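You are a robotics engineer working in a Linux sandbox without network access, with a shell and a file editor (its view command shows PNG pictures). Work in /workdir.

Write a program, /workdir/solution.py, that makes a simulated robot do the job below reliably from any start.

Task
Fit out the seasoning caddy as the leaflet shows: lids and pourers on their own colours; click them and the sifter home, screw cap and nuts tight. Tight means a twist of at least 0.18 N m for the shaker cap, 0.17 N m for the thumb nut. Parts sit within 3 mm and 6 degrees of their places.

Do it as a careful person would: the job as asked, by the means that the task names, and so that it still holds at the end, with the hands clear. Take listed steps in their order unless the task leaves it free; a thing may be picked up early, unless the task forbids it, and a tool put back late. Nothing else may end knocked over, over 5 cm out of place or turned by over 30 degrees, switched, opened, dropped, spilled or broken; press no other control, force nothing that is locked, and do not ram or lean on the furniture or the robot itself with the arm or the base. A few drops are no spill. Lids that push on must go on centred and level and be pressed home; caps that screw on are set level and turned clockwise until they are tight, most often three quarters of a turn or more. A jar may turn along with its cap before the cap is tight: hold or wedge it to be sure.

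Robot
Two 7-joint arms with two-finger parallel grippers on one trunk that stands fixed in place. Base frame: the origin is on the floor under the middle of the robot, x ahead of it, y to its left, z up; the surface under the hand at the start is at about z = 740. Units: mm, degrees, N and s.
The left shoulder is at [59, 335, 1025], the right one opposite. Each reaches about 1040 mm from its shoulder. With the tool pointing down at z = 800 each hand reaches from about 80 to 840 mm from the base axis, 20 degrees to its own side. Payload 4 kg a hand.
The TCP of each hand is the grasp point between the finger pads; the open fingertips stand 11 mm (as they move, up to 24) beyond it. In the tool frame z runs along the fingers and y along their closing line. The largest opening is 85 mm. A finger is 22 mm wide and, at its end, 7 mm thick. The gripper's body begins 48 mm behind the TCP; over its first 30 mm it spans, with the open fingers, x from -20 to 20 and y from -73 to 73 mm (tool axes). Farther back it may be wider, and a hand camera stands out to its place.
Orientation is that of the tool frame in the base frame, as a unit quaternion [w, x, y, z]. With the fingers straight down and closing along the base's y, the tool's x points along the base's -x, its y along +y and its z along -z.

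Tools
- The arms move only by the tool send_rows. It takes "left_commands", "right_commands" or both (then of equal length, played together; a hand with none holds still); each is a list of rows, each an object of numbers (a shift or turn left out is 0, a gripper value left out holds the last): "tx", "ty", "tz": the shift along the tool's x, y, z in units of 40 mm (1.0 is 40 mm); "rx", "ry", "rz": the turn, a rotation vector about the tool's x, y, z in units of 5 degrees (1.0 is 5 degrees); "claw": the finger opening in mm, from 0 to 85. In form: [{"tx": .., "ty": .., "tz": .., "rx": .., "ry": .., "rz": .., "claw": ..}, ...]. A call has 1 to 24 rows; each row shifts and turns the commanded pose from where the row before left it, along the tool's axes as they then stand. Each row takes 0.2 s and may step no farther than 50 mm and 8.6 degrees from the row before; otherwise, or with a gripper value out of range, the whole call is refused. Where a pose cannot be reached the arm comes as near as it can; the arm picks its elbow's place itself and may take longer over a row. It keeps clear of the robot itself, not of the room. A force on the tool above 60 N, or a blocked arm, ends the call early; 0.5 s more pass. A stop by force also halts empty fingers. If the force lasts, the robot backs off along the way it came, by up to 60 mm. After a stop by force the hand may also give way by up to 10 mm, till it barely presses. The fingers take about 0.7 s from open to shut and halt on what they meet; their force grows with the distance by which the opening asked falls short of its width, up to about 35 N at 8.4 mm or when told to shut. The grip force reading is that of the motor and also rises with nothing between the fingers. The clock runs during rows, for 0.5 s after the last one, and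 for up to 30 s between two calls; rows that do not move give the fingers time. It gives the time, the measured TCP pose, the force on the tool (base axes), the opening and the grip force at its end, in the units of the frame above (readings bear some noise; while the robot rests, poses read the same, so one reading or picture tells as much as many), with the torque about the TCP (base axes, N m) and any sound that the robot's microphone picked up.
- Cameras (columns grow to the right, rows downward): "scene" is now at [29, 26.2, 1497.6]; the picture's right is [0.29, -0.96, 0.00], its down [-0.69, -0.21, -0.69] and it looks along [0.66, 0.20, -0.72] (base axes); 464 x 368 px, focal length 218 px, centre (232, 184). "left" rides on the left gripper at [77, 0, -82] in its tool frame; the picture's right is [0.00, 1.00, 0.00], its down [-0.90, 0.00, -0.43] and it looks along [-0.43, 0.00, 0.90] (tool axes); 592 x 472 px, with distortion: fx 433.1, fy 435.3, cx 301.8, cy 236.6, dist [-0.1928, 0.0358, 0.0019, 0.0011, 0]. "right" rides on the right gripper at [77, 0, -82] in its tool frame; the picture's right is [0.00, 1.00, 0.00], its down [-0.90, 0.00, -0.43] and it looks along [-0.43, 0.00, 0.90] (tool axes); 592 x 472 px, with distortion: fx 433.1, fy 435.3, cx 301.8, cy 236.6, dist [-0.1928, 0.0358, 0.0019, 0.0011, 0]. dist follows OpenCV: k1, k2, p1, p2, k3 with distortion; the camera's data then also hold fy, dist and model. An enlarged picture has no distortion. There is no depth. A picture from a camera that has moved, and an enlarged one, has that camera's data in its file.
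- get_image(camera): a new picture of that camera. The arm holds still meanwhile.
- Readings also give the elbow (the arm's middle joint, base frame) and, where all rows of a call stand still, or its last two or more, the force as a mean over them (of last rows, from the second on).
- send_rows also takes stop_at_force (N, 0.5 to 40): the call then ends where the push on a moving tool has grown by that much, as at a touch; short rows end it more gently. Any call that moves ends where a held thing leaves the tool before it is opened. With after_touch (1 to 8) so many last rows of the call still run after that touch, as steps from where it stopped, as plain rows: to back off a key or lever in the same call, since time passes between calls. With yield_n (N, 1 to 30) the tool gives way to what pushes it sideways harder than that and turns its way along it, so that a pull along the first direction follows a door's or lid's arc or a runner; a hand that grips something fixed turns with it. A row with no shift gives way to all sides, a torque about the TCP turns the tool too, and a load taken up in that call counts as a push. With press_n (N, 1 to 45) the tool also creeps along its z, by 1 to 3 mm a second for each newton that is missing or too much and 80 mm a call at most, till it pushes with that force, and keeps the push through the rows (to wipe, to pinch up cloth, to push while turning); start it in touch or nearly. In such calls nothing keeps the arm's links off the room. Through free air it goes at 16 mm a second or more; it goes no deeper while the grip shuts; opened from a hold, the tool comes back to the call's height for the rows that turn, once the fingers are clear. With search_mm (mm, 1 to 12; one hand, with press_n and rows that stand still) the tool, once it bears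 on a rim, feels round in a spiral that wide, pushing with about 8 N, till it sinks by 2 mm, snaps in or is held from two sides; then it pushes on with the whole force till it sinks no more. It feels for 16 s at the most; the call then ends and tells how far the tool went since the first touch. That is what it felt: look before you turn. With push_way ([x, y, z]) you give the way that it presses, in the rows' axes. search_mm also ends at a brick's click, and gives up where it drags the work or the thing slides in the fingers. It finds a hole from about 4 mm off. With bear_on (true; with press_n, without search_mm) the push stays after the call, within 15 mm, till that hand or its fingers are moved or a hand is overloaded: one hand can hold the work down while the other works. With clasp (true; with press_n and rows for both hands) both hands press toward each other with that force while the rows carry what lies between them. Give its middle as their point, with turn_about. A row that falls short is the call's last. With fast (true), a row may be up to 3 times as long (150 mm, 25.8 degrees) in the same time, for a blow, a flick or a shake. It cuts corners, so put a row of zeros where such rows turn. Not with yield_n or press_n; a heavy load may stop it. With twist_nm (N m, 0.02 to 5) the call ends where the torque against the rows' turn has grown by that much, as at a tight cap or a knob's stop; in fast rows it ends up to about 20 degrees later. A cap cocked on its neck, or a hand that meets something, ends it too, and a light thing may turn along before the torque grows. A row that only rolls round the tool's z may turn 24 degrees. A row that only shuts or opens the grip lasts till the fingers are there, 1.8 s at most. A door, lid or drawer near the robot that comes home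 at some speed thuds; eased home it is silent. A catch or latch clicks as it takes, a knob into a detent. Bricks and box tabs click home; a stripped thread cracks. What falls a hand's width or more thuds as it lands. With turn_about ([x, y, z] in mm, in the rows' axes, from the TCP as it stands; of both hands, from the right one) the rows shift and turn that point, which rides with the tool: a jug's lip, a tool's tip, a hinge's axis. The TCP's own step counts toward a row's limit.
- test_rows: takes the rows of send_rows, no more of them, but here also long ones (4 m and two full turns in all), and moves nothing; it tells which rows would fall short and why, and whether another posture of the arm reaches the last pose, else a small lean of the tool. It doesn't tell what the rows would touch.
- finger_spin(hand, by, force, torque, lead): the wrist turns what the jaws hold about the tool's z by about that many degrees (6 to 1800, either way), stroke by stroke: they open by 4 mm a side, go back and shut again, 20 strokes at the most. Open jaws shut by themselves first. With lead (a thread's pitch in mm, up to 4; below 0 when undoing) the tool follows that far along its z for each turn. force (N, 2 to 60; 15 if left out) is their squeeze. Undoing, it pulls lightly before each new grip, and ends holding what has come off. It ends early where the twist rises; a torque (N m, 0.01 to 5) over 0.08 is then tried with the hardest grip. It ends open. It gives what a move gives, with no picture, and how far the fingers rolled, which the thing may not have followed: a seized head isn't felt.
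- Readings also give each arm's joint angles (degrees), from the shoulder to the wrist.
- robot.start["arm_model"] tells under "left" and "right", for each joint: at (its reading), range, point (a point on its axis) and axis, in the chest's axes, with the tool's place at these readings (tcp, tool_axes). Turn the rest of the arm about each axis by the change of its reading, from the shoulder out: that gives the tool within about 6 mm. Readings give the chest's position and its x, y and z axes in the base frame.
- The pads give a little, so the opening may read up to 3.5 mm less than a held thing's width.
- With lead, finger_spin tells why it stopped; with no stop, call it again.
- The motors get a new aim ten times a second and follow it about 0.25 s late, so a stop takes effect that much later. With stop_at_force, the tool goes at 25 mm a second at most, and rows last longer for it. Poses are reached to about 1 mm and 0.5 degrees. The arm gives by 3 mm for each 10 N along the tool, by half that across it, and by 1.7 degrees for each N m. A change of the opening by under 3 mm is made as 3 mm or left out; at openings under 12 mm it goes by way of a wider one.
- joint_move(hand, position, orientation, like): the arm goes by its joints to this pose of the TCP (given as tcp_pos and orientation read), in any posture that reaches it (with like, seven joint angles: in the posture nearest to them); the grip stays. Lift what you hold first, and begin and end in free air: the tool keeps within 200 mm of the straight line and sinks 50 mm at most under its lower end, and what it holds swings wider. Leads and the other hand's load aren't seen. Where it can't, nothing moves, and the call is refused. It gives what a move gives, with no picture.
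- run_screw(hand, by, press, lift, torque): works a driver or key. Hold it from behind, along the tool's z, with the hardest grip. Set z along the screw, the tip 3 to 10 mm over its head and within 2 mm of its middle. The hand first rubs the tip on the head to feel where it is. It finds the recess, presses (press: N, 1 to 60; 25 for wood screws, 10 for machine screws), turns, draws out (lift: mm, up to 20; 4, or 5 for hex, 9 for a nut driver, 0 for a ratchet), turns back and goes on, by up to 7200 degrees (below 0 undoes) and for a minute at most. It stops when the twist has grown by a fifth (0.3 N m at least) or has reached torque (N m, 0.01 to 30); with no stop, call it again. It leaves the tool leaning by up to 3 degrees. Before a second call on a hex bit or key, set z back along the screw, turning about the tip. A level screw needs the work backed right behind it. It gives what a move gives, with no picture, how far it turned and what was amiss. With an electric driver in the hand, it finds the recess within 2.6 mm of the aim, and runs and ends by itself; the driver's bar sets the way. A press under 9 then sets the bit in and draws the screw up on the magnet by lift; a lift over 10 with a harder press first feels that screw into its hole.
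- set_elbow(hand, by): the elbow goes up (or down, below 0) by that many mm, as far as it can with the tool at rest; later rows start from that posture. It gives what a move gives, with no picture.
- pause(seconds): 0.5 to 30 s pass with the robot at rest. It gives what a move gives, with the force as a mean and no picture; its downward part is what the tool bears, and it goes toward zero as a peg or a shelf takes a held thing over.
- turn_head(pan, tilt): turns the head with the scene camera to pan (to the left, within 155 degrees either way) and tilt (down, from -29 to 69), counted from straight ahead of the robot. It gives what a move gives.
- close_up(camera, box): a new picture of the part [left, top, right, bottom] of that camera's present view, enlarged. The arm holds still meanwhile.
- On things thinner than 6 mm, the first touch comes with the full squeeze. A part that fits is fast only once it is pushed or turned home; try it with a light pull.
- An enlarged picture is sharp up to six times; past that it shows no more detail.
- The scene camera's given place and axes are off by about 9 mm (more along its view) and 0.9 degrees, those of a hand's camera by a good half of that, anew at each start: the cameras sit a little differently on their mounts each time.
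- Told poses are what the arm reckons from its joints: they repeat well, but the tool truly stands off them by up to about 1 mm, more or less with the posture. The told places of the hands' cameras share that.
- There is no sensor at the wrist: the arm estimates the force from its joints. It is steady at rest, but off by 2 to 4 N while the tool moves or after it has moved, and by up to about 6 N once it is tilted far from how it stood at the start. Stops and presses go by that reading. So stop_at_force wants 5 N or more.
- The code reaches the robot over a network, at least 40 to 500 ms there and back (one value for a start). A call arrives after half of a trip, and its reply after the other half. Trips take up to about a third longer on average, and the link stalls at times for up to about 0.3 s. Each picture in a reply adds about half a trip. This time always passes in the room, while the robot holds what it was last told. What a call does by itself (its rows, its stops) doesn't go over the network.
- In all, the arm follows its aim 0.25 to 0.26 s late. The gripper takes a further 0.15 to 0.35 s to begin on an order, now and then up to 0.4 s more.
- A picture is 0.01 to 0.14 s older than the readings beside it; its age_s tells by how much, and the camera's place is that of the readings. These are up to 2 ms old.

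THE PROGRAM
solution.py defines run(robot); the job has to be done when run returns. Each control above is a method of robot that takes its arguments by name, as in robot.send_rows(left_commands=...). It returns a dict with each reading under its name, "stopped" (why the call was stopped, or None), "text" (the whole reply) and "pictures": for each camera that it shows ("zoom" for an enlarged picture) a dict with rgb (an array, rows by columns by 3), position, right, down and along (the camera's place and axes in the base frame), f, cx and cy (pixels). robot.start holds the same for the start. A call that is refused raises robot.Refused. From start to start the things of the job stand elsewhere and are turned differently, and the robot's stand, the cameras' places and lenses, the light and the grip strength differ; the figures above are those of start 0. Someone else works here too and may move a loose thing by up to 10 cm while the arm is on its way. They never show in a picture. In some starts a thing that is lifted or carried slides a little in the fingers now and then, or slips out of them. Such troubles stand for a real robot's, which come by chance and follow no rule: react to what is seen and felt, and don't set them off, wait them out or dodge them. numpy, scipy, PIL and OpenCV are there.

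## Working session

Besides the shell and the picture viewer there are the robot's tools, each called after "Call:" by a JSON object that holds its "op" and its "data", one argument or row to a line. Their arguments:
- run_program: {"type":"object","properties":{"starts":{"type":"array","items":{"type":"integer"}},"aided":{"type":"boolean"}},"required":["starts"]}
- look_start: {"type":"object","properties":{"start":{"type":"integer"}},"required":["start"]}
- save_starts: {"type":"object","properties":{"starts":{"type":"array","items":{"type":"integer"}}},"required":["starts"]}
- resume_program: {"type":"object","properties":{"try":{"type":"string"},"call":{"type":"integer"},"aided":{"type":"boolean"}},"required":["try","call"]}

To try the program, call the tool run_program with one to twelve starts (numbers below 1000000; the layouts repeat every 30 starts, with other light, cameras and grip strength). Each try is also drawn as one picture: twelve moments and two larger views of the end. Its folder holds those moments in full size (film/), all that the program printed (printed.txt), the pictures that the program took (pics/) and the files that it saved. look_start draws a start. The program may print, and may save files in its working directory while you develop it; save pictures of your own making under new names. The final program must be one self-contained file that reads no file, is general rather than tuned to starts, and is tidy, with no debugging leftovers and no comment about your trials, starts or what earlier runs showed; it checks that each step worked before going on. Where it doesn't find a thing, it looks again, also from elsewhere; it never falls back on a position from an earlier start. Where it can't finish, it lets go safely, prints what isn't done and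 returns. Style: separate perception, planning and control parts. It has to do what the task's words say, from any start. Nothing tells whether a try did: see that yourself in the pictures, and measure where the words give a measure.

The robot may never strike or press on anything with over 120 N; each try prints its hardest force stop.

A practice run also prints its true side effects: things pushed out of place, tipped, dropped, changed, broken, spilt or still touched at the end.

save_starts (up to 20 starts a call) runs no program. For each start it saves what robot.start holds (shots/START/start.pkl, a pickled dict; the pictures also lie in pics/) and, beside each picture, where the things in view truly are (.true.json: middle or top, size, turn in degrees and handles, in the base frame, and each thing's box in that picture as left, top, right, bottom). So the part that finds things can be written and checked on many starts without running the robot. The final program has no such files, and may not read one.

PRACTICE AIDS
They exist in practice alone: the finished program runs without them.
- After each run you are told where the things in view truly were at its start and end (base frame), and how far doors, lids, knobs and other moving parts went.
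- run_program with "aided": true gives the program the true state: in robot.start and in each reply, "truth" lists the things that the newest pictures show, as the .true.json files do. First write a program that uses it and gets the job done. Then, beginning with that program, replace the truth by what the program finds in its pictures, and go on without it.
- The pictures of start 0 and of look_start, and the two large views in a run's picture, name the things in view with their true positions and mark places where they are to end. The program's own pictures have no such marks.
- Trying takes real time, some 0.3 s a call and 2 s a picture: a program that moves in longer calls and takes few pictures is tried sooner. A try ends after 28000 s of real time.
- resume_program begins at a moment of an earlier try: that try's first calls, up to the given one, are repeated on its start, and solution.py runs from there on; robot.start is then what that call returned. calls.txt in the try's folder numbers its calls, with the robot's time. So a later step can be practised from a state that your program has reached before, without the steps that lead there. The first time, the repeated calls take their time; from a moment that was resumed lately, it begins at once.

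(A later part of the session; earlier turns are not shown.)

```bash
cd /workdir; cat src/c_percept.py
```

```text
# ====================================================================== perception

# hue and its spread, least and most saturation, least and most brightness against the table
COLOURS = {
    'green': (132, 25, 0.22, 1.1, 0.02, 3), 'blue': (216, 20, 0.35, 1.1, 0.02, 3),
    'yellow': (42, 12, 0.55, 1.1, 0.05, 3), 'red': (3, 11, 0.60, 1.1, 0.03, 3),
    'pink': (-7, 14, 0.20, 0.80, 0.05, 3), 'black': (0, 999, -1, 0.35, -1, 0.45),
    'brass': (44, 13, 0.50, 1.1, 0.05, 3),
    'bamboo': (35, 9, 0.34, 0.85, 0.12, 3), 'walnut': (21, 13, 0.22, 0.90, 0.04, 1.1)}

CAMERA = frame((77, 0, -82), rotation(Y * -25.5) @ rotation(Z * 90))   # in the tool frame, as built
UNSEEN = 0.4                               # a mask's value behind the fingers and outside the picture


class View:
    """A hand camera's picture, with the hand's pose and the fingers' opening at that time."""

    def __init__(self, picture, tool, opening, mount):
        self.rgb, self.tool, self.opening = picture['rgb'], tool, opening
        self.pose = tool @ CAMERA @ offset(mount)
        self.focal = np.array([picture['f'], picture.get('fy', picture['f'])])
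        self.centre = np.array([picture['cx'], picture['cy']]) - 0.5
        self.lens = np.zeros(5) if picture.get('dist') is None else np.array(picture['dist'], float)
        self.size = np.array(self.rgb.shape[1::-1])
        self.smooth = cv2.GaussianBlur(np.sqrt(self.rgb.astype(np.float32) * 255), (0, 0), 0.7)
        self.masks, self.hsv = {}, None

    @property
    def eye(self):
        return self.pose[:3, 3]

    def project(self, points):
        q = (points - self.eye) @ self.pose[:3, :3]
        depth = np.maximum(q[..., 2], 1)
        x, y = q[..., 0] / depth, q[..., 1] / depth
        k1, k2, p1, p2, k3 = self.lens
        r2 = np.minimum(x * x + y * y, 1.6)
        k = 1 + r2 * (k1 + r2 * (k2 + r2 * k3))
        return np.stack([x * k + 2 * p1 * x * y + p2 * (r2 + 2 * x * x),
                         y * k + 2 * p2 * x * y + p1 * (r2 + 2 * y * y)], -1) * self.focal + self.centre

    def inside(self, pixels, border=4):
        return ((pixels > border) & (pixels < self.size - 1 - border)).all(-1)

    def on_plane(self, pixels, height):
        xy = ((pixels - self.centre) / self.focal).reshape(-1, 1, 2)
        xy = cv2.undistortPoints(xy, np.eye(3), self.lens).reshape(-1, 2)
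        rays = np.hstack([xy, np.ones((len(xy), 1))]) @ self.pose[:3, :3].T
        return self.eye + rays * (height - self.eye[2]) / np.minimum(rays[:, 2:], -0.05)

    def clear_of_fingers(self, points):
        back = inverse(self.tool)
        return ~cut_by_boxes(gripper_model(self.opening)[4:], apply(back, points), apply(back, self.eye), 1.2)

    def mask(self, colour):
        """How well each pixel has that colour, from 0 to 1; the grey table sets the white point."""
        if self.hsv is None:
            image = cv2.GaussianBlur(self.rgb.astype(np.float32), (0, 0), 1.0)
            high, low = image.max(2), image.min(2)
            pale = (high - low < 0.33 * high) & (high >= np.percentile(high, 50)) & (low < 250)
            white = np.median(image[pale], axis=0) if pale.sum() > 2000 else np.full(3, 180, np.float32)
            self.hsv = cv2.split(cv2.cvtColor(image / white, cv2.COLOR_RGB2HSV))
        if colour not in self.masks:
            h, s, v = self.hsv
            if colour == 'dotted':
                size = int(6 * self.focal[0] / (self.eye[2] - TABLE)) // 2 * 2 + 3
                around = cv2.morphologyEx(v, cv2.MORPH_CLOSE, cv2.getStructuringElement(cv2.MORPH_ELLIPSE, (size, size)))
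                margins = [(0.85 - v / (around + 1e-3)) / 0.2, (around - 0.5) / 0.1]
            else:
                hue, spread, s0, s1, v0, v1 = COLOURS[colour]
                margins = [(spread - np.abs(nearest_angle(h, hue) - hue)) / 6, (s - s0) / 0.1, (s1 - s) / 0.1,
                           (v - v0) / 0.04, (v1 - v) / 0.1]
            if colour == 'bamboo':
                chroma = np.where(margins[0] > -0.5, s * v, 0)
                size = int(14 * self.focal[0] / (self.eye[2] - TABLE))
                margins.append((chroma / (cv2.dilate(chroma, np.ones((size, size))) + 1e-3) - 0.7) / 0.4)
                margins.append((chroma - 0.22) / 0.1)
            mask = np.clip(np.min(margins, axis=0) + 0.5, 0, 1).astype(np.float32)
            for corners in gripper_model(self.opening)[4:]:
                outline = self.project(apply(self.tool, box_points(corners + [[-1], [1]], 10)))
                cv2.fillConvexPoly(mask, cv2.convexHull(outline.astype(np.int32)), UNSEEN)
            self.masks[colour] = mask
        return self.masks[colour]

    def colour_at(self, colour, points):
        """The mask's value where the points appear."""
        uv = self.project(points).astype(np.float32)
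        flat = uv.reshape(len(uv), -1, 2)
        values = [cv2.remap(self.mask(colour), part, None, cv2.INTER_LINEAR, borderValue=UNSEEN)
                  for part in np.array_split(flat, len(flat) // 30000 + 1)]
        return np.vstack(values).reshape(uv.shape[:-1])

    def edges_across(self, pixels, normals, reach):
        """For each pixel the strongest edges along its normal: their offsets and their weights."""
        along = normals[:, ::-1] * (-1, 1)
        steps = np.arange(-np.ceil(reach) - 1, np.ceil(reach) + 1.1, 0.5)
        grid = pixels[:, None] + normals[:, None] * steps[:, None]
        profile = sum(cv2.remap(self.smooth, (grid + k * along[:, None]).astype(np.float32), None, cv2.INTER_LINEAR,
                                borderMode=cv2.BORDER_REPLICATE) for k in (-2, -1, 0, 1, 2)) / 5
        slope = np.linalg.norm(profile[:, 2:] - profile[:, :-2], axis=2)
        a, b, c = slope[:, :-2], slope[:, 1:-1], slope[:, 2:]
        place = steps[2:-2] + 0.25 * (a - c) / np.minimum(a - 2 * b + c, -1e-6)
        weight = np.where((b >= a) & (b > c), b * b / (b * b + 36), 0)
        best = np.argsort(-weight, axis=1)[:, :int(np.clip(reach / 2, 3, 8))]
        return np.take_along_axis(place, best, 1), np.take_along_axis(weight, best, 1)


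def tool_of(picture):
    """The hand's pose that follows from the place given for its camera."""
    u, _, vt = np.linalg.svd(np.array([picture['right'], picture['down'], picture['along']], float).T)
    return frame(picture['position'], u @ vt) @ inverse(CAMERA)


def visible_contour(view, model, pose, others):
    """The model's edge points and their directions that the view shows, in the base frame."""
    points, tangents = model.contour(apply(inverse(pose), view.eye))
    points, tangents = apply(pose, points), tangents @ pose[:3, :3].T
    seen = view.inside(view.project(points)) & view.clear_of_fingers(points)
    for other in others:
        back = inverse(other.pose)
        seen[seen] = ~other.model.hides(apply(back, points[seen]), apply(back, view.eye), 1.0)
    return points[seen], tangents[seen]


class EdgeFit:
    """The edges near a model's contour, and how the contour moves with each unknown."""

    def __init__(self):
        self.blocks = []

    def add(self, view, points, tangents, motions, spread):
        """motions: the points' motion per unknown, each scaled to that unknown's present doubt."""
        if len(points) < 4:
            return
        pixels = view.project(points)
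        normals = unit(view.project(points + 0.1 * tangents) - pixels)[:, ::-1] * (1, -1)
        jacobian = np.stack([((view.project(points + 0.01 * m) - pixels) * normals).sum(1) * 100 for m in motions], 1)
        reach = np.clip(2.5 * np.percentile(np.linalg.norm(jacobian * spread, axis=1), 90), 3, 60)
        place, weight = view.edges_across(pixels, normals, reach)
        pad = ((0, 0), (0, 8 - place.shape[1]))
        scale = np.maximum(1, 0.25 * view.focal[0] / np.linalg.norm(points - view.eye, axis=1))[:, None]
        self.blocks.append((jacobian / scale, np.pad(place, pad) / scale, np.pad(weight, pad)))

    def solve(self, at, spread):
        """The best step of the unknowns (in units of their prior doubt), and the share of edges met."""
        if not self.blocks:
            return 0 * at, 0.0
        jacobian, place, weight = (np.vstack(part) for part in zip(*self.blocks))
        rows = np.arange(len(place))

        def match(step, width):
            miss = place - (jacobian @ step)[:, None]
            agreement = weight * np.exp(-0.5 * (miss / width) ** 2)
            best = agreement.argmax(1)
            return miss[rows, best], agreement[rows, best]

        def descend(step, widths):
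            for width in widths:
                miss, agreement = match(step, width)
                weighted = jacobian.T * agreement * 0.3 / width ** 2
                step = step + np.linalg.solve(weighted @ jacobian + np.eye(len(at)), weighted @ miss - at - step)
            return 0.3 * match(step, 0.8)[1].sum() - 0.5 * ((at + step) ** 2).sum(), step

        coarse = max(0.8, 0.15 * np.percentile(np.linalg.norm(jacobian * spread, axis=1), 80))
        starts = np.zeros((1, len(at)))
        if coarse > 0.8 or spread > 0.9:
            trials = np.random.default_rng(0).uniform(-2.2, 2.2, (400 * len(at), len(at))) * spread
            few = rows[::len(rows) // 200 + 1]
            miss = place[few].astype(np.float32) - (trials @ jacobian[few].T).astype(np.float32)[..., None]
            score = (weight[few].astype(np.float32) * np.exp(-0.5 * (miss / coarse) ** 2)).max(2).sum(1)
            starts = np.vstack([starts, trials[np.argsort(-score)[:10]]])
        widths = np.geomspace(coarse * 1.3, 0.7, 8)
        step = max((descend(start, widths) for start in starts), key=lambda result: result[0])[1]
        return step, float(match(step, 1.0)[1].mean())


def motions_about(points, about, doubt):
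    """How points move for each shift along, and each turn about, the axes of a frame."""
    axes, arm = about[:3, :3].T, points - about[:3, 3]
    ways = [np.tile(axis, (len(points), 1)) for axis in axes] + [np.radians(np.cross(axis, arm)) for axis in axes]
    return [way * size for way, size in zip(ways, doubt) if size > 0]


def fit_pose(model, pose, views, doubt, others=(), about=None):
    """Lays a model's edges onto the pictures. Returns its pose and the share of edges that were met.

    doubt: how far the pose may be off, as three shifts and three turns in the frame `about`.
    """
    about = frame(pose[:3, 3]) if about is None else about
    doubt = np.array(doubt, float)
    unknowns, result, support = np.zeros((doubt > 0).sum()), pose, 0.0
    for spread in (1.0, 0.25, 0.05):
        fit = EdgeFit()
        for view in views:
            points, tangents = visible_contour(view, model, result, others)
            centre = shifted(about, apply(result @ inverse(pose), about[:3, 3]) - about[:3, 3])
            fit.add(view, points, tangents, motions_about(points, centre, doubt), spread)
        step, support = fit.solve(unknowns, spread)
        unknowns = unknowns + step
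        six = np.zeros(6)
        six[doubt > 0] = unknowns * doubt[doubt > 0]
        result = about @ offset(six) @ inverse(about) @ pose
    return result, support


def calibrate(views, tray_pose, tray_doubt, mount):
    """Finds how a camera sits on its hand, and the tray's pose, from views of the tray from all sides."""
    tray_doubt, mount_doubt = np.array(tray_doubt, float), np.array([4, 4, 8, 0.6, 0.6, 0.6])
    tray_six, mount_six, result = np.zeros(6), np.array(mount, float), tray_pose
    for spread in (1.0, 0.5, 0.2, 0.1, 0.03):
        fit = EdgeFit()
        for view in views:
            view.pose = view.tool @ CAMERA @ offset(mount_six)
            points, tangents = visible_contour(view, TRAY, result, ())
            fit.add(view, points, tangents, motions_about(points, frame(result[:3, 3]), tray_doubt)
                    + [-m for m in motions_about(points, view.pose, mount_doubt)], spread)
        free = tray_doubt > 0
        step, support = fit.solve(np.hstack([tray_six[free] / tray_doubt[free], mount_six / mount_doubt]), spread)
        tray_six[free] += step[:4] * tray_doubt[free]
        mount_six += step[4:] * mount_doubt
        result = shifted(turned(tray_pose, tray_six[3:], tray_pose[:3, 3]), tray_six[:3])
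    return mount_six, result, support


def colour_template(model, axes):
    """Points inside a part's coloured piece, and two rings just outside it, for the part turned by axes."""
    patch = model.patch @ axes.T
    core = model.patch[np.random.default_rng(0).choice(len(patch), 48)]
    middle = (model.patch.min(0) + model.patch.max(0)) / 2
    core = (core + np.clip(middle - core, -2, 2)) @ axes.T
    hull = patch[ConvexHull(patch[:, :2]).vertices] * (1, 1, 0)
    rim = np.vstack([np.linspace(a, b, int(np.linalg.norm(b - a) / 2) + 1) for a, b in zip(hull, np.roll(hull, -1, 0))])
    rim = rim[np.linspace(0, len(rim) - 1, 24).astype(int)]
    rim = rim + 5 * unit(np.cross(np.roll(rim, -1, 0) - np.roll(rim, 1, 0), Z))
    return core, np.stack([rim + Z * patch[:, 2].min(), rim + Z * patch[:, 2].max()])


def colour_scores(view, thing, axes, positions):
    """How well the colour fills the part's outline, and no more than that, at each of the positions."""
    def seen(points):
        return view.colour_at(thing.colour, positions.reshape(-1, *[1] * (points.ndim - 1), 3) + points)

    if thing.colour == 'dotted':
        holes, between = (np.vstack([circle(int(r * 3)) * r for r in radii]) + Z * SIFTER.height
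                          for radii in ((6.7, 12.8), (9.8, 17, 18.5)))
        return 2 * seen(holes @ axes.T).mean(1) - 4 * seen(between @ axes.T).mean(1)
    core, halo = colour_template(thing.model, axes)
    score = seen(core).mean(1) * (1 - seen(halo).min(1).mean(1))
    patch = thing.model.patch
    if isinstance(thing.model, Solid) and thing.model is not TRAY:
        end = patch[patch[:, 0] > patch[:, 0].max() - 2]
        for side in (1, -1):
            tips = np.array([(side * end[:, 0].max(), 0, z) for z in (end[:, 2].min(), end[:, 2].max())])
            within, beyond = (seen((tips + X * side * step) @ axes.T) for step in (-7, 7))
            score = score * (0.5 + 0.5 * within.mean(1) * (1 - beyond.min(1)))
    return score


def sightings(view, thing, base, others=(), near=None, within=0.0):
    """Where a thing that stands at the height `base` may be in a view, as (merit, pose), the best first."""
    patch = thing.model.patch
    is_round = isinstance(thing.model, Lathe)
    rows, columns = np.nonzero(view.mask(thing.colour) > 0.5)
    if not len(rows):
        return []
    level = patch[:, 2].max() if thing.colour == 'dotted' else (patch[:, 2].min() + patch[:, 2].max()) / 2
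    spots = view.on_plane(np.stack([columns, rows], 1).astype(float), base + level)[:, :2]
    if near is not None:
        spots = spots[np.linalg.norm(spots - near[:2], axis=1) < within]
    pitch = 1.0 if thing.colour == 'dotted' else np.clip(np.ptp(patch[:, 1]) / 14, 3, 10)
    spots = np.unique(np.round(spots / pitch), axis=0) * pitch
    if not len(spots):
        return []
    positions = np.hstack([spots, np.full((len(spots), 1), base)])
    yaws = [0] if is_round else np.arange(0, 180, 3)
    scores = np.array([colour_scores(view, thing, rotation(Z * yaw), positions) for yaw in yaws])
    score, yaw = scores.max(0), np.array(yaws)[scores.argmax(0)]
    found, least = [], max(0.15, 0.5 * score.max())
    while score.max() > least and len(found) < 5:
        best = score.argmax()
        doubt = (pitch / 2 + 2, pitch / 2 + 2, 0, 0, 0, 0 if is_round else 2)
        pose, support = fit_pose(thing.model, standing(positions[best], yaw[best]), [view], doubt, others)
        found.append((support * colour_scores(view, thing, pose[:3, :3], pose[None, :3, 3])[0], pose))
        score[np.linalg.norm(positions - positions[best], axis=1) < 22] = 0
    return sorted(found, key=lambda item: -item[0])


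def overlaps(thing, pose, other):
    """Whether a thing at that pose would take up the place of another."""
    if other.model in (TRAY, RACK):
        return False
    inside = apply(inverse(other.pose) @ pose, thing.model.patch)
    low, high = other.model.patch.min(0) - 3, other.model.patch.max(0) + 3
    if isinstance(other.model, Lathe):
        return (np.hypot(inside[:, 0], inside[:, 1]) < other.model.radius - 3).any()
    return ((inside > low) & (inside < high))[:, :2].all(1).mean() > 0.15


def identify(views, wanted, known, near=None, within=0.0):
    """Gives each wanted thing that shows in the views its pose; the surest sightings are taken first."""
    kinds = {(thing.model, thing.colour): thing for thing in wanted}
    found = [(merit, kind, pose) for kind, thing in kinds.items() for view in views
             for merit, pose in sightings(view, thing, thing.base, known, near, within)]
    placed = []
    for merit, kind, pose in sorted(found, key=lambda item: -item[0]):
        thing = next((t for t in wanted if (t.model, t.colour) == kind and t not in placed), None)
        if thing and merit > 0.33 and not any(overlaps(thing, pose, other) for other in [*known, *placed]):
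            note('found', thing.name, merit, pose[:3, 3], heading(pose[:3, 0]))
            thing.pose = pose
            placed.append(thing)
    return placed


def faces_front(view, tray_pose):
    """Whether the brass plate lies on the side that the tray's pose takes for the front."""
    plate = np.array([(x, -y, WALL) for x in range(-24, 25, 6) for y in (73, 76)], float)
    front, back = (view.colour_at('walnut', apply(tray_pose, plate * (1, s, 1))[None]).mean() for s in (1, -1))
    return front < back + 0.2
```

```bash
cd /workdir; cat src/d_plan.py src/e_ctrl.py
```

```text
# ====================================================================== planning

DOWN = np.diag([-1.0, 1.0, -1.0])
SHOULDER = {'left': np.array([59.0, 335.0, 1025.0]), 'right': np.array([59.0, -335.0, 1025.0])}
WRIST, ARM_REACH = 309.0, 712.0            # from the TCP back to the wrist; from the shoulder to the wrist

# for each model: its width between the pads, and the least height of the fingertips over its foot
GRIPS = {POT: (56, 45), CRUET: (54, 45), SHAKER: (54, 45), POURER: (25.4, 8.5), LID: (18, 12.5), SIFTER: (43, 4.5),
         CAP: (51.4, 5), NUT: (24.4, 3), LONG_DIVIDER: (6, 22), SHORT_DIVIDER: (6, 22), HANDLE: (22, 99)}


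def pointing(yaw, lean=0.0):
    """Tool axes: down, turned by yaw, and leaning so that the camera comes on top."""
    return rotation(Z * yaw) @ rotation(Y * lean) @ DOWN


def bearing(side, position):
    return heading(position[:2] - SHOULDER[side][:2])


def yaw_and_tilt(side, pose):
    """The tool's yaw, counted so that the last joint stays between its stops, and its tilt from plumb."""
    axis = np.cross(-Z, pose[:3, 2])
    tilt = unit(axis) * angle_between(-Z, pose[:3, 2])
    yaw = heading((rotation(tilt).T @ pose[:3, :3] @ DOWN)[:, 0])
    return nearest_angle(yaw, bearing(side, pose[:3, 3]) + (165 if side == 'left' else -165)), tilt


def reaches(side, pose, spare_turn=0.0):
    wrist = pose[:3, 3] - WRIST * pose[:3, 2]
    turn = abs(yaw_and_tilt(side, pose)[0] - bearing(side, pose[:3, 3])) - 165
    return 280 < np.linalg.norm(wrist - SHOULDER[side]) < ARM_REACH and abs(turn) < 150 - spare_turn


def path(side, start, goal, step, turn_step=8.0):
    """Poses along a straight move, without the start."""
    (yaw0, tilt0), (yaw1, tilt1) = yaw_and_tilt(side, start), yaw_and_tilt(side, goal)
    shift = goal[:3, 3] - start[:3, 3]
    turn = np.hypot(yaw1 - yaw0, np.linalg.norm(tilt1 - tilt0))
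    count = int(np.ceil(max(np.linalg.norm(shift) / step, turn / turn_step, 1)))
    return [frame(start[:3, 3] + k * shift,
                  rotation(tilt0 + k * (tilt1 - tilt0)) @ rotation(Z * (yaw0 + k * (yaw1 - yaw0))) @ DOWN)
            for k in np.arange(1, count + 1) / count]


def backed_off(pose, by):
    return shifted(pose, -by * pose[:3, 2])


def camera_over(side, spot, height):
    """The hand's pose from which its camera looks straight down on a spot."""
    axes = pointing(bearing(side, spot) + 180, 25.5)
    return frame(np.array([spot[0], spot[1], TABLE + height]) - axes @ CAMERA[:3, 3], axes)


def camera_toward(point, distance, axes):
    """The hand's pose with these axes from which its camera looks at a point."""
    return frame(point - axes @ (CAMERA[:3, 3] + distance * CAMERA[:3, 2]), axes)


def obstacle_points(things):
    return np.vstack([np.zeros((0, 3))] + [apply(thing.pose, thing.model.cloud) for thing in things])


def clearance(boxes, pose, points):
    """The gap between boxes that ride with a pose and the points; gaps over 30 count as 30."""
    local = apply(inverse(pose), points)
    close = ((local > boxes[:, 0].min(0) - 30) & (local < boxes[:, 1].max(0) + 30)).all(1)
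    return min(gap_to_boxes(boxes, local[close]), 30.0)


def route(side, start, goal, opening, points, load=None):
    """Waypoints that lead up, across and down, as low as clears everything. load: (model, pose in the tool)."""
    hand = gripper_model(opening)
    points = points[::3]

    def is_clear(pose):
        if load and clearance(np.array([[load[0].cloud.min(0), load[0].cloud.max(0)]]), pose @ load[1], points) < 14:
            return False
        return clearance(hand, pose, points) >= 14

    for height in np.arange(min(start[2, 3], goal[2, 3], TABLE + 290), TABLE + 300, 10):
        up, over = (shifted(pose, Z * max(0, height - pose[2, 3])) for pose in (start, goal))
        if all(is_clear(pose) for pose in [up, *path(side, up, over, 20, 12)]):
            break
    return [pose for pose, needed in ((up, up[2, 3] > start[2, 3]), (over, over[2, 3] > goal[2, 3]), (goal, True)) if needed]


def grasp_on(model, axes, along=0.0):
    """The tool's pose in a part's frame for a grip with these tool axes, `along` its x from the middle."""
    width, lowest = GRIPS[model]
    if model is HANDLE:
        return frame(Z * GRIP_HEIGHT - axes[:, 2] * (fingertip(width) - 14), axes)
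    drop = 12 * -axes[2, 2] + 11 * abs(axes[2, 0])
    return frame(X * along + Z * (lowest + drop) - axes[:, 2] * (fingertip(width) - 12), axes)


class Transfer:
    """How a thing is to be carried: by which hand, the tool's pose at the pick, and the thing's at the end."""

    def __init__(self, side, pick, goal):
        self.side, self.pick, self.goal = side, pick, goal


def plan_transfer(thing, goal, points, sides, leans):
    """The most upright and roomy way to take a thing to its goal, or None if there is none."""
    model = thing.model
    width = GRIPS[model][0]
    rise = 150 if model is HANDLE else 100

    def room(side, pose, margin):
        if not all(reaches(side, shifted(pose, Z * up)) for up in (0, rise)):
            return -99
        near = points[(np.linalg.norm(points[:, :2] - pose[:2, 3], axis=1) < 160) & (points[:, 2] > pose[2, 3] - 45)]
        awkward = abs(nearest_angle(yaw_and_tilt(side, pose)[0] - bearing(side, pose[:3, 3]), 180) - 180)
        return min(clearance(gripper_model(min(width + margin, 85)), pose, near), 10) - awkward / 60

    best, best_worth = None, -np.inf
    for lean, side in itertools.product(leans, sides):
        if best_worth > 13 - lean / 3:
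            break
        if isinstance(model, Lathe):
            grasp = grasp_on(model, pointing(0, lean))
            picks, places = ([standing(at, yaw) @ grasp for yaw in range(0, 360, 10)] for at in (thing.position, goal[:3, 3]))
            choices = [(picks, places)]
        else:
            grasps = [grasp_on(model, rotation(X * lean * way) @ DOWN, -22 if model is SHORT_DIVIDER else 0) for way in (1, -1)]
            choices = [[[at @ standing((0, 0, 0), yaw) @ grasp for yaw in (0, 180)] for at in (thing.pose, goal)]
                       for grasp in grasps]
        for picks, places in choices:
            at_pick, at_place = [room(side, pose, 16) for pose in picks], [room(side, pose, 10) for pose in places]
            least = min(max(at_pick), max(at_place))
            worth = least + 0.2 * (max(at_pick) + max(at_place)) - lean / 3
            if least > -2 and worth > best_worth:
                pick, place = picks[np.argmax(at_pick)], places[np.argmax(at_place)]
                best, best_worth = Transfer(side, pick, place @ inverse(pick) @ thing.pose), worth
    return best


def free_spot(points, near, sides):
    """The place on the table closest to `near` that has room all round and that these hands reach upright."""
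    spots = [np.array([x, y, TABLE]) for x in range(450, 800, 15) for y in range(-300, 620, 15)]
    for spot in sorted(spots, key=lambda spot: np.linalg.norm(spot[:2] - near[:2])):
        if all(np.linalg.norm(spot[:2] - SHOULDER[side][:2]) < 660 for side in sides):
            if np.linalg.norm(points[::5, :2] - spot[:2], axis=1).min() > 62:
                return spot
    return None


# ====================================================================== control

class Trouble(Exception):
    """A step didn't go as planned."""


class Hand:
    """One arm with its gripper and camera. It keeps track of the pose that the arm was last sent to."""

    def __init__(self, robot, side):
        self.robot, self.side, self.reading = robot, side, robot.start
        self.aim, self.aim_is_sure = self.pose, True
        self.mount = np.zeros(6)           # how the camera really sits, against CAMERA
        self.camera_shift = np.zeros(3)    # what its given place adds to the arm's readings
        self.load = None                   # the thing in the fingers

    def read(self, name):
        return np.array(self.reading[f'{self.side}_{name}'], float)

    @property
    def pose(self):
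        return frame(self.read('tcp_pos'), Rotation.from_quat(np.roll(self.read('orientation'), -1)).as_matrix())

    @property
    def opening(self):
        return float(self.read('opening'))

    def send(self, rows, **options):
        """Plays rows, in as many calls as it takes. Returns why they were stopped, if they were, and all replies."""
        text = ''
        for first in range(0, len(rows), 24):
            self.reading = self.robot.send_rows(**{f'{self.side}_commands': rows[first:first + 24]}, **options)
            text += self.reading['text']
            if self.reading['stopped']:
                break
        return self.reading['stopped'], text

    def rows_along(self, poses):
        rows = []
        for a, b in zip([self.aim, *poses], poses):
            step = inverse(a) @ b
            values = [*(step[:3, 3] / 40), *(rotation_vector(step[:3, :3]) / 5)]
            rows.append(dict(zip(('tx', 'ty', 'tz', 'rx', 'ry', 'rz'), map(float, values))))
        return rows

    def move(self, goal, step=40.0, turn_step=8.0, claw=None, touching=False, **options):
        """Goes straight to a pose. Returns why the move was stopped, if it was."""
        rows = self.rows_along(path(self.side, self.aim, goal, step, turn_step))
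        if claw is not None:
            rows[0]['claw'] = float(claw)
        stopped, _ = self.send(rows, **options)
        error = np.hstack([self.pose[:3, 3] - goal[:3, 3], rotation_vector(self.pose[:3, :3] @ goal[:3, :3].T)])
        if stopped:
            self.resync()
        elif touching:
            self.aim = goal
        else:
            error *= 0.3 if self.aim_is_sure and np.linalg.norm(error) < 2.5 else 1
            self.aim, self.aim_is_sure = frame(goal[:3, 3] + error[:3], rotation(error[3:]) @ goal[:3, :3]), True
        return stopped

    def resync(self):
        self.aim, self.aim_is_sure = self.pose, False

    def go(self, goal, step=40.0, **options):
        """A move through free air, which has to arrive."""
        for _ in range(2):
            stopped = self.move(goal, step, **options)
            if stopped:
                raise Trouble(f'the {self.side} hand was stopped: {stopped}')
            if np.linalg.norm(self.pose[:3, 3] - goal[:3, 3]) < 2.5:
                return
        if np.linalg.norm(self.pose[:3, 3] - goal[:3, 3]) > 8:
            raise Trouble(f'the {self.side} hand fell short of its goal')

    def claw(self, opening):
        self.send([{'claw': float(np.clip(opening, 0, 85))}])

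    def press(self, force, rows=8):
        """Pushes along the tool with a steady force. Returns whether something clicked."""
        _, text = self.send([{'tz': 0.0}] * rows, press_n=force)
        self.resync()
        return 'click' in text.lower()

    def look(self):
        picture = self.robot.get_image(camera=self.side)['pictures'][self.side]
        return View(picture, shifted(tool_of(picture), -self.camera_shift), self.opening, self.mount)
```

```bash
cd /workdir; cat src/f_job.py; cat dev/build.py dev/hooks.py dev/x1.py
```

```text
# ====================================================================== the job

LOOKOUTS = {'left': [(680, 200), (560, 500), (720, 500)], 'right': [(780, -130), (560, -130)]}
MORE_LOOKOUTS = {'left': [(500, 200), (620, 720), (820, 650)], 'right': [(560, -380), (780, -380), (520, 40)]}
PARKED = {'left': (430, 540, 1010), 'right': (430, -400, 1010)}


class Job:
    def __init__(self, robot):
        self.hands = {side: Hand(robot, side) for side in ('left', 'right')}
        self.left, self.right = self.hands.values()
        self.tray, self.rack = Thing('tray', TRAY, 'walnut'), Thing('rack', RACK, None)
        self.handle = Thing('handle', HANDLE, 'walnut')
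        self.long = Thing('long divider', LONG_DIVIDER, 'bamboo')
        self.shorts = [Thing('short divider', SHORT_DIVIDER, 'bamboo') for _ in range(2)]
        self.back_row = [Thing('black cruet', CRUET, 'black'), Thing('green cruet', CRUET, 'green'),
                         Thing('shaker', SHAKER, 'red')]
        self.stoppers = [Thing('black pourer', POURER, 'black'), Thing('green pourer', POURER, 'green'),
                         Thing('sifter', SIFTER, 'dotted')]
        self.cap = Thing('cap', CAP, 'red')
        self.pots, self.lids = ([Thing(f'{colour} {name}', model, colour) for colour in ('blue', 'pink', 'yellow')]
                                for name, model in (('pot', POT), ('lid', LID)))
        self.nuts = [Thing('thumb nut', NUT, 'brass') for _ in range(2)]
        self.things = [self.tray, self.handle, self.long, *self.shorts, *self.back_row, *self.stoppers, self.cap,
                       *self.pots, *self.lids, *self.nuts]
        self.fitted = []                   # the things that ride with the tray

    def steps(self):
        """The leaflet's steps in their order, each as its name and what does it."""
        columns = (-CELL_X, 0, CELL_X)
        steps = [(self.long, self.fit_divider, standing(Z * FLOOR))]
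        steps += [(short, self.fit_divider, standing((x, 0, FLOOR), 90)) for short, x in zip(self.shorts, (-36, 36))]
        steps += [(jar, self.stand_jar, frame((x, CELL_Y, FLOOR))) for jar, x in zip(self.back_row, columns)]
        steps += [(stopper, self.click_on, jar) for stopper, jar in zip(self.stoppers, self.back_row)]
        steps += [(self.cap, self.screw_cap, self.back_row[2])]
        steps += [(pot, self.stand_jar, frame((x, -CELL_Y, FLOOR))) for pot, x in zip(self.pots, columns)]
        steps += [(lid, self.click_on, pot) for lid, pot in zip(self.lids, self.pots)]
        steps += [(self.handle, self.fit_handle, frame(Z * WALL))]
        steps += [(nut, self.screw_nut, side) for nut, side in zip(self.nuts, (-1, 1))]
        return steps

    # ---------------------------------------------------------------- getting about

    def known(self, *but):
        held = [hand.load for hand in self.hands.values()]
        return [t for t in [*self.things, self.rack] if t.pose is not None and t not in but and t not in held]

    def travel(self, hand, goal, opening=None):
        """Takes a hand, and what it holds, over the things to a pose; the other hand makes room first."""
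        other = self.right if hand is self.left else self.left
        if np.linalg.norm(other.pose[:3, 3] - PARKED[other.side]) > 20 and other.load is None:
            self.park(other)
        self.fly(hand, goal, opening)

    def fly(self, hand, goal, opening=None):
        load = hand.load and (hand.load.model, hand.grip)
        width = max(hand.opening, opening or 0)
        for waypoint in route(hand.side, hand.aim, goal, min(width, 85), obstacle_points(self.known()), load):
            hand.go(waypoint, 30 if load else 45, claw=opening if waypoint[2, 3] >= hand.aim[2, 3] - 200 else None)

    def park(self, hand):
        spot = np.array(PARKED[hand.side], float)
        self.fly(hand, frame(spot, pointing(bearing(hand.side, spot) + 180, 10)))

    def look_down(self, hand, spot, height=440):
        self.travel(hand, camera_over(hand.side, spot, height), 85)
        return hand.look()

    # ---------------------------------------------------------------- finding things

    def survey(self):
        """Finds the tray, sets both cameras right by it, and finds all the parts."""
        for spot in LOOKOUTS['left'] + MORE_LOOKOUTS['left']:
            self.left.go(camera_over('left', spot, 440))
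            view = self.left.look()
            if identify([view], [self.tray], []):
                break
        else:
            raise Trouble('the tray was not found')
        if self.tray.pose[0, 1] < 0:
            self.tray.pose = self.tray.pose @ standing((0, 0, 0), 180)
        if not faces_front(view, self.tray.pose):
            self.tray.pose = self.tray.pose @ standing((0, 0, 0), 180)
        middle = self.tray.position + Z * WALL
        ahead = bearing('left', middle)
        self.set_camera(self.left, (5, 5, 0.5, 0, 0, 1),
                        [frame(middle + Z * 135, pointing(ahead + yaw)) for yaw in (300, 210, 120, 30)]
                        + [camera_toward(middle, 280, pointing(ahead + 70, -20)), camera_over('left', middle, 330)])
        views = [view] + [self.look_down(self.left, spot) for spot in LOOKOUTS['left'][1:]]
        view.pose = view.tool @ CAMERA @ offset(self.left.mount)
        self.park(self.left)
        ahead = bearing('right', middle)
        self.set_camera(self.right, (0.7, 0.7, 0.5, 0, 0, 0.1),
                        [camera_toward(middle, 380, pointing(ahead - 35, -15)),
                         camera_toward(middle, 260, pointing(ahead - 150, 35)),
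                         camera_toward(middle, 400, pointing(ahead - 180, 50)),
                         camera_toward(middle, 260, pointing(ahead - 205, 40))])
        views += [self.look_down(self.right, spot) for spot in LOOKOUTS['right']]
        identify(views, [t for t in self.things if t.pose is None], self.known())
        for thing in self.things:
            if thing.pose is None:
                self.search(thing)
        self.shorts.sort(key=lambda short: np.linalg.norm(short.position - self.long.position))
        self.rack.pose = shifted(self.shorts[0].pose, -Z * RACK_FLOOR)

    def set_camera(self, hand, tray_doubt, poses):
        views, shifts = [], []
        for pose in poses:
            hand.move(pose, 45)
            views.append(hand.look())
            shifts.append(views[-1].tool[:3, 3] - hand.pose[:3, 3])
        hand.camera_shift = np.mean(shifts, axis=0)
        for view in views:
            view.tool = shifted(view.tool, -hand.camera_shift)
        pose = shifted(self.tray.pose, Z * (TABLE - self.tray.position[2]))
        for _ in range(3):
            hand.mount, found, support = calibrate(views, pose, tray_doubt, hand.mount)
            pose = found if hand is self.left else pose
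        note('camera', hand.side, hand.mount, hand.camera_shift, found[:3, 3], heading(found[:3, 0]), support)
        if support < 0.5:
            raise Trouble(f'the {hand.side} camera could not be set by the tray')
        self.tray.pose = shifted(pose, Z * (TABLE - pose[2, 3]))

    def search(self, thing):
        """Looks for a thing that isn't where it was: there first, then from one lookout after another."""
        spots = [(side, spot) for table in (LOOKOUTS, MORE_LOOKOUTS) for side in table for spot in table[side]]
        if thing.pose is not None:
            last = thing.position[:2]
            spots.sort(key=lambda item: np.linalg.norm(item[1] - last))
            spots.insert(0, (min(SHOULDER, key=lambda side: np.linalg.norm(SHOULDER[side][:2] - last)), last))
        for side, spot in spots:
            if identify([self.look_down(self.hands[side], spot)], [thing], self.known(thing)):
                return
        raise Trouble(f'the {thing.name} was not found')

    def refresh(self, thing, view, doubt=3.0, hand=None):
        """Measures anew where a standing thing is. Returns whether the view shows it there."""
        others = self.known(thing)
        if hand and hand.load:
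            hand.load.pose = view.tool @ hand.grip
            others.append(hand.load)
        spin = 0 if isinstance(thing.model, Lathe) else doubt / 3
        pose, support = fit_pose(thing.model, thing.pose, [view], (doubt, doubt, 0, 0, 0, spin), others)
        note('refresh', thing.name, pose[:3, 3] - thing.position, heading((inverse(thing.pose) @ pose)[:3, 0]), support)
        if support < 0.35:
            return False
        if thing is self.tray:
            for part in self.fitted:
                part.pose = pose @ inverse(thing.pose) @ part.pose
        thing.pose = pose
        return True

    # ---------------------------------------------------------------- taking and bringing

    def take(self, thing, goal, sides, leans):
        """Grips a thing in a way that suits its goal. Returns the hand and the goal turned as planned."""
        width = GRIPS[thing.model][0]
        for _ in range(5):
            plan = plan_transfer(thing, goal, obstacle_points(self.known(thing)), sides, leans)
            if plan is None:
                raise Trouble(f'there is no way to grip the {thing.name}')
            hand, before = self.hands[plan.side], thing.pose
            note('plan', thing.name, plan.side, plan.pick[:3, 3], *yaw_and_tilt(plan.side, plan.pick))
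            self.travel(hand, backed_off(plan.pick, 85), min(width + 16, 85))
            view = hand.look()
            if not identify([view], [thing], self.known(thing), before[:3, 3], 25) and not self.refresh(thing, view):
                self.search(thing)
                continue
            thing.pose = like(thing.pose, before)
            if np.linalg.norm(thing.position - before[:3, 3]) > 6:
                continue
            pick = thing.pose @ inverse(before) @ plan.pick
            hand.go(backed_off(pick, 45))
            if hand.move(pick, 6, stop_at_force=10):
                hand.move(backed_off(pick, 85), 15)
                continue
            hand.claw(0)
            note('grip', hand.opening, hand.read('grip_force'))
            view = hand.look()
            if abs(hand.opening - width + 1.5) < 3 and self.refresh(thing, view, 1.5):
                hand.load, hand.grip = thing, inverse(view.tool) @ thing.pose
                hand.grip_as_seen = self.grip_in(view, hand)
                note('held', hand.grip[:3, 3], 'seen', hand.grip_as_seen[:3, 3] - hand.grip[:3, 3],
                     rotation_vector(hand.grip_as_seen[:3, :3] @ hand.grip[:3, :3].T))
                hand.go(shifted(hand.aim, Z * 30), 10)
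                return hand, plan.goal
            hand.claw(width + 16)
            hand.move(backed_off(pick, 85), 15)
        raise Trouble(f'the {thing.name} could not be gripped')

    def grip_in(self, view, hand):
        """The held thing's pose in the tool frame, as a view shows it."""
        thing = hand.load
        about = view.tool @ frame(Z * (fingertip(hand.opening) - 10))
        pose, support = fit_pose(thing.model, view.tool @ hand.grip, [view], (2, 0.2, 2.5, 0.2, 3, 0), (), about)
        note('in hand support', support)
        return inverse(view.tool) @ pose

    def check_grip(self, view, hand):
        """Finds out whether the held thing has slid, and takes that into account."""
        if abs(hand.opening - GRIPS[hand.load.model][0] + 1.5) > 3:
            raise Trouble(f'the {hand.load.name} has left the fingers')
        seen = self.grip_in(view, hand)
        slide = seen @ inverse(hand.grip_as_seen)
        shift, turn = (slide @ hand.grip - hand.grip)[:3, 3], rotation_vector(slide[:3, :3])
        note('slide', shift, turn)
        if np.linalg.norm(shift) > 0.8 or np.linalg.norm(turn) > 0.8:
            hand.grip, hand.grip_as_seen = slide @ hand.grip, seen

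    def bring(self, hand, goal, target, entry):
        """Carries the held thing to `entry` mm over its goal, which rides with the target. Returns the goal."""
        local = inverse(target.pose) @ goal
        outlook = backed_off(goal @ inverse(hand.grip), 60 + entry / 2)
        self.travel(hand, shifted(outlook, Z * entry / 2))
        view = hand.look()
        self.check_grip(view, hand)
        if not self.refresh(target, view, 2.0, hand):
            raise Trouble(f'the {target.name} is not where it was')
        goal = target.pose @ local
        over = shifted(goal, Z * entry)
        hand.go(shifted(over @ inverse(hand.grip), Z * max(0, hand.aim[2, 3] - (over @ inverse(hand.grip))[2, 3])), 15)
        hand.go(over @ inverse(hand.grip), 10)
        for _ in range(3):
            view = hand.look()
            self.check_grip(view, hand)
            miss = inverse(over) @ view.tool @ hand.grip
            note('miss', miss[:3, 3], rotation_vector(miss[:3, :3]))
            hand.aim = view.tool
            if np.linalg.norm(miss[:2, 3]) < 0.5 and np.linalg.norm(rotation_vector(miss[:3, :3])) < 0.6:
                break
            hand.move(shifted(over, Z * 4) @ inverse(hand.grip), 4, touching=True)
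            hand.move(over @ inverse(hand.grip), 2, touching=True)
        return goal

    def release(self, hand, pose):
        """Opens the fingers and draws the hand back to where it sees the thing."""
        thing = hand.load
        hand.claw(GRIPS[thing.model][0] + 10)
        thing.pose, hand.load = pose, None
        hand.move(backed_off(hand.aim, 30), 8)
        hand.move(backed_off(hand.aim, 50), 25)

    def misfit(self, thing, view, goal):
        """How a thing stands against its goal: the shift and the tilt in the goal's frame."""
        spin = 0 if isinstance(thing.model, Lathe) else 1
        pose, support = fit_pose(thing.model, goal, [view], (2, 2, 3, 3, 3, spin), self.known(thing), goal)
        error = inverse(goal) @ pose
        note('misfit', thing.name, error[:3, 3], rotation_vector(error[:3, :3]), support)
        return error

    # ---------------------------------------------------------------- the steps

    def fit_divider(self, divider, place):
        """One end goes in first and feels for its wall, so that the other is sure to clear its own."""
        hand, goal = self.take(divider, self.tray.pose @ place, ['left'], (0, 10, 20))
        local = inverse(self.tray.pose) @ goal
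        goal = self.bring(hand, goal, self.tray, 50)
        half = divider.model.cloud[:, 0].max()
        slant = rotation(Y * np.degrees(4 / half))

        def lower(along, height, axes=np.eye(3), step=1.5):
            stopped = hand.move(goal @ frame((along, 0, height), axes) @ inverse(hand.grip), step, 1.0,
                                touching=True, stop_at_force=10)
            note('lower', along, height, (inverse(goal) @ hand.pose @ hand.grip)[:3, 3], hand.read('force'), hand.read('moment'))
            return stopped

        lower(-2, 46, slant, 4) or lower(-2, 27, slant) or lower(1.7, 27, slant, 1) or lower(1.7, 23) or lower(1.2, -0.5, step=2)
        self.release(hand, goal)
        view = hand.look()
        self.refresh(self.tray, view)
        divider.pose = self.tray.pose @ local
        self.misfit(divider, view, divider.pose)
        self.fitted.append(divider)

    def stand_jar(self, jar, place):
        hand, goal = self.take(jar, self.tray.pose @ place, ['right', 'left'], range(0, 55, 5))
        goal = self.bring(hand, goal, self.tray, 52)
        hand.move(shifted(goal, Z * 5) @ inverse(hand.grip), 5, touching=True, stop_at_force=10)
        hand.move(shifted(goal, -Z * 0.7) @ inverse(hand.grip), 1.5, touching=True, stop_at_force=8)
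        note('down', (inverse(goal) @ hand.pose @ hand.grip)[:3, 3], hand.read('force'))
        self.release(hand, goal)
        view = hand.look()
        self.refresh(self.tray, view)
        self.refresh(jar, view)
        note('placed', (inverse(self.tray.pose @ place) @ jar.pose)[:3, 3])
        self.fitted.append(jar)

    def click_on(self, closure, jar):
        depth = {POURER: 8, SIFTER: 7, LID: 6.7}[closure.model]
        hand, goal = self.take(closure, frame(jar.position + Z * (jar.model.height - depth)), ['left', 'right'], range(0, 45, 5))
        goal = self.bring(hand, goal, jar, depth + 5)
        for height in np.arange(depth, -12, -2.0):
            hand.move(shifted(goal, Z * height) @ inverse(hand.grip), 2, touching=True)
            note('push', height, (inverse(goal) @ hand.pose @ hand.grip)[:3, 3], hand.read('force'))
            if hand.read('force')[2] > 35 or 'click' in hand.reading['text']:
                break
        hand.resync()
        self.release(hand, goal)
        self.misfit(closure, hand.look(), goal)
        self.fitted.append(closure)

    def screw_cap(self, cap, shaker):
        pass

    def fit_handle(self, handle, place):
        pass

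    def screw_nut(self, nut, side):
        pass


def like(pose, model_pose):
    """Of a pose and its twin after half a turn, the one that is turned more like the model."""
    return pose if pose[:3, 0] @ model_pose[:3, 0] > 0 else pose @ standing((0, 0, 0), 180)


def run(robot):
    job = Job(robot)
    job.survey()
    for thing, step, where in job.steps():
        checkpoint(job, thing)
        step(thing, where)
import sys,glob,re
# build.py [stop=N] [resume=run:step] [exp=file] | final
a=dict(x.split('=') if '=' in x else (x,1) for x in sys.argv[1:])
src=''.join(open(f).read() for f in sorted(glob.glob('/workdir/src/[a-f]_*.py')))
if 'final' in a:
    import ast
    t=ast.parse(src); L=src.split('\n'); drop=set()
    for n in ast.walk(t):
        if isinstance(n,ast.Expr) and isinstance(n.value,ast.Call) and getattr(n.value.func,'id','') in('note','checkpoint'): drop|=set(range(n.lineno-1,n.end_lineno))
    src='\n'.join(l for i,l in enumerate(L) if i not in drop).rstrip()+'\n'
else:
    r=a.get('resume'); src+=open('/workdir/dev/hooks.py').read()
    src+='STOP=%d\nRESUME=%r\n'%(int(a.get('stop',99)),r and (r.split(':')[0],int(r.split(':')[1])))
    if 'exp' in a: src+=open(a['exp']).read()
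compile(src,'s','exec'); open('/workdir/solution.py','w').write(src)


# ---- dev hooks
import pickle, time, traceback, os
np.set_printoptions(suppress=True, precision=2, linewidth=200)
_log = open('log.txt', 'w'); _n = [0, 0, 0.0]; _t0 = time.time()
def note(*a):
    print('[%d p%d %.0fs]' % (_n[0], _n[1], _n[2]), *[('%.2f' % x if isinstance(x, (float, np.floating)) else x) for x in a], file=_log, flush=True)
class Spy:
    def __init__(s, r): s.r = r; s.start = r.start; s.Refused = r.Refused
    def __getattr__(s, name):
        def call(**k):
            _n[0] += 1; rep = getattr(s.r, name)(**k); _n[2] = rep.get('t', _n[2])
            extra = [l for l in rep['text'].split('\n') if l and not l.startswith(('t:', 'left_', 'right_', 'chest', 'head', 'left joints', 'right joints'))]
            if extra and name not in ('get_image', 'close_up'): note('  <' + name + '>', rep['stopped'], '|', ' / '.join(extra)[:300])
            return rep
        return call
_look = Hand.look
def _saving_look(self, *a, **k):
    v = _look(self, *a, **k); _n[1] += 1
    os.makedirs('v', exist_ok=True)
    cv2.imwrite('v/%03d.png' % _n[1], v.rgb[..., ::-1])
    j = JOB[0]
    pickle.dump(dict(side=self.side, tool=v.tool, opening=v.opening, mount=self.mount, focal=v.focal, centre=v.centre, lens=v.lens,
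                     load=self.load and j.things.index(self.load), grip=getattr(self, 'grip', None), poses=[t.pose for t in j.things], call=_n[0]), open('v/%03d.pkl' % _n[1], 'wb'))
    return v
Hand.look = _saving_look
JOB = [None]
_init = Job.__init__
def _job_init(self, robot):
    _init(self, robot); JOB[0] = self
Job.__init__ = _job_init
def checkpoint(job, thing):
    k = [s[0] for s in job.steps()].index(thing)
    note('=========== step', k, thing.name, 'call', _n[0], 'real', round(time.time() - _t0))
    order = lambda l: [job.things.index(t) for t in l]
    pickle.dump(dict(poses=[t.pose for t in job.things + [job.rack]], fitted=order(job.fitted), shorts=order(job.shorts), nuts=order(job.nuts), n=list(_n),
                     hands={s: (h.mount, h.camera_shift, h.aim) for s, h in job.hands.items()}), open('cp%d.pkl' % k, 'wb'))
    if k >= STOP: raise SystemExit
def restore(job, path):
    d = pickle.load(open(path, 'rb'))
    for t, p in zip(job.things + [job.rack], d['poses']): t.pose = p
    job.fitted = [job.things[i] for i in d['fitted']]; job.shorts = [job.things[i] for i in d['shorts']]; job.nuts = [job.things[i] for i in d['nuts']]; _n[:] = d['n']
    for s, (m, c, a) in d['hands'].items(): job.hands[s].mount, job.hands[s].camera_shift, job.hands[s].aim = m, c, a
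_run = run
def run(robot):
    robot = Spy(robot)
    try:
        if RESUME:
            _survey, _steps = Job.survey, Job.steps
            job = Job(robot); restore(job, '/workdir/runs/%s/cp%d.pkl' % RESUME)
            if EXPERIMENT: EXPERIMENT(job, robot)
            else:
                for thing, step, where in job.steps()[RESUME[1]:]:
                    checkpoint(job, thing); (job.carry_out(thing, step, where) if hasattr(job, 'carry_out') else step(thing, where))
        else: _run(robot)
    except SystemExit: pass
    except Exception:
        note(traceback.format_exc()); print(traceback.format_exc()[-400:])
    note('END real', round(time.time() - _t0))
EXPERIMENT = None
def click_on(self, closure, jar):
    depth = {POURER: 8, SIFTER: 7, LID: 6.7}[closure.model]
    hand, goal = self.take(closure, frame(jar.position + Z * (jar.model.height - depth)), ['left', 'right'], range(0, 45, 5))
    goal = self.bring(hand, goal, jar, depth + 5)
    at = goal @ inverse(hand.grip)
    def st(tag): note(tag, hand.pose[:3, 3] - at[:3, 3], rotation_vector(hand.pose[:3,:3] @ at[:3,:3].T), hand.read('force'), hand.read('moment'))
    hand.move(shifted(at, Z * 2), 2, touching=True); st('near')
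    k = self.stoppers.index(closure)
    if k == 0:
        for f in (10, 20, 30):
            hand.send([{'tz': 0.0}] * 8, press_n=f); st('press %d' % f)
    elif k == 1:
        for f in (10, 20, 30):
            hand.send([{'tz': 0.0}] * 8, press_n=f, yield_n=2); st('yield %d' % f)
    else:
        inward = -unit((at[:3, 3] - SHOULDER['left']) * (1, 1, 0))
        for d in (4, 8, 12, 16, 20):
            hand.move(shifted(at, Z * (2 - d) + inward * 0.27 * d), 2, touching=True); st('ff %d' % d)
    if k < 2:
        hand.send([{'tz': 0.0}] * 3); st('rest')
        hand.resync()
    else:
        hand.move(at, 4, touching=True); st('back')
    self.release(hand, goal); st('released')
    view = hand.look()
    self.misfit(closure, view, goal); self.refresh(jar, view)
    self.fitted.append(closure)
Job.click_on = click_on
```

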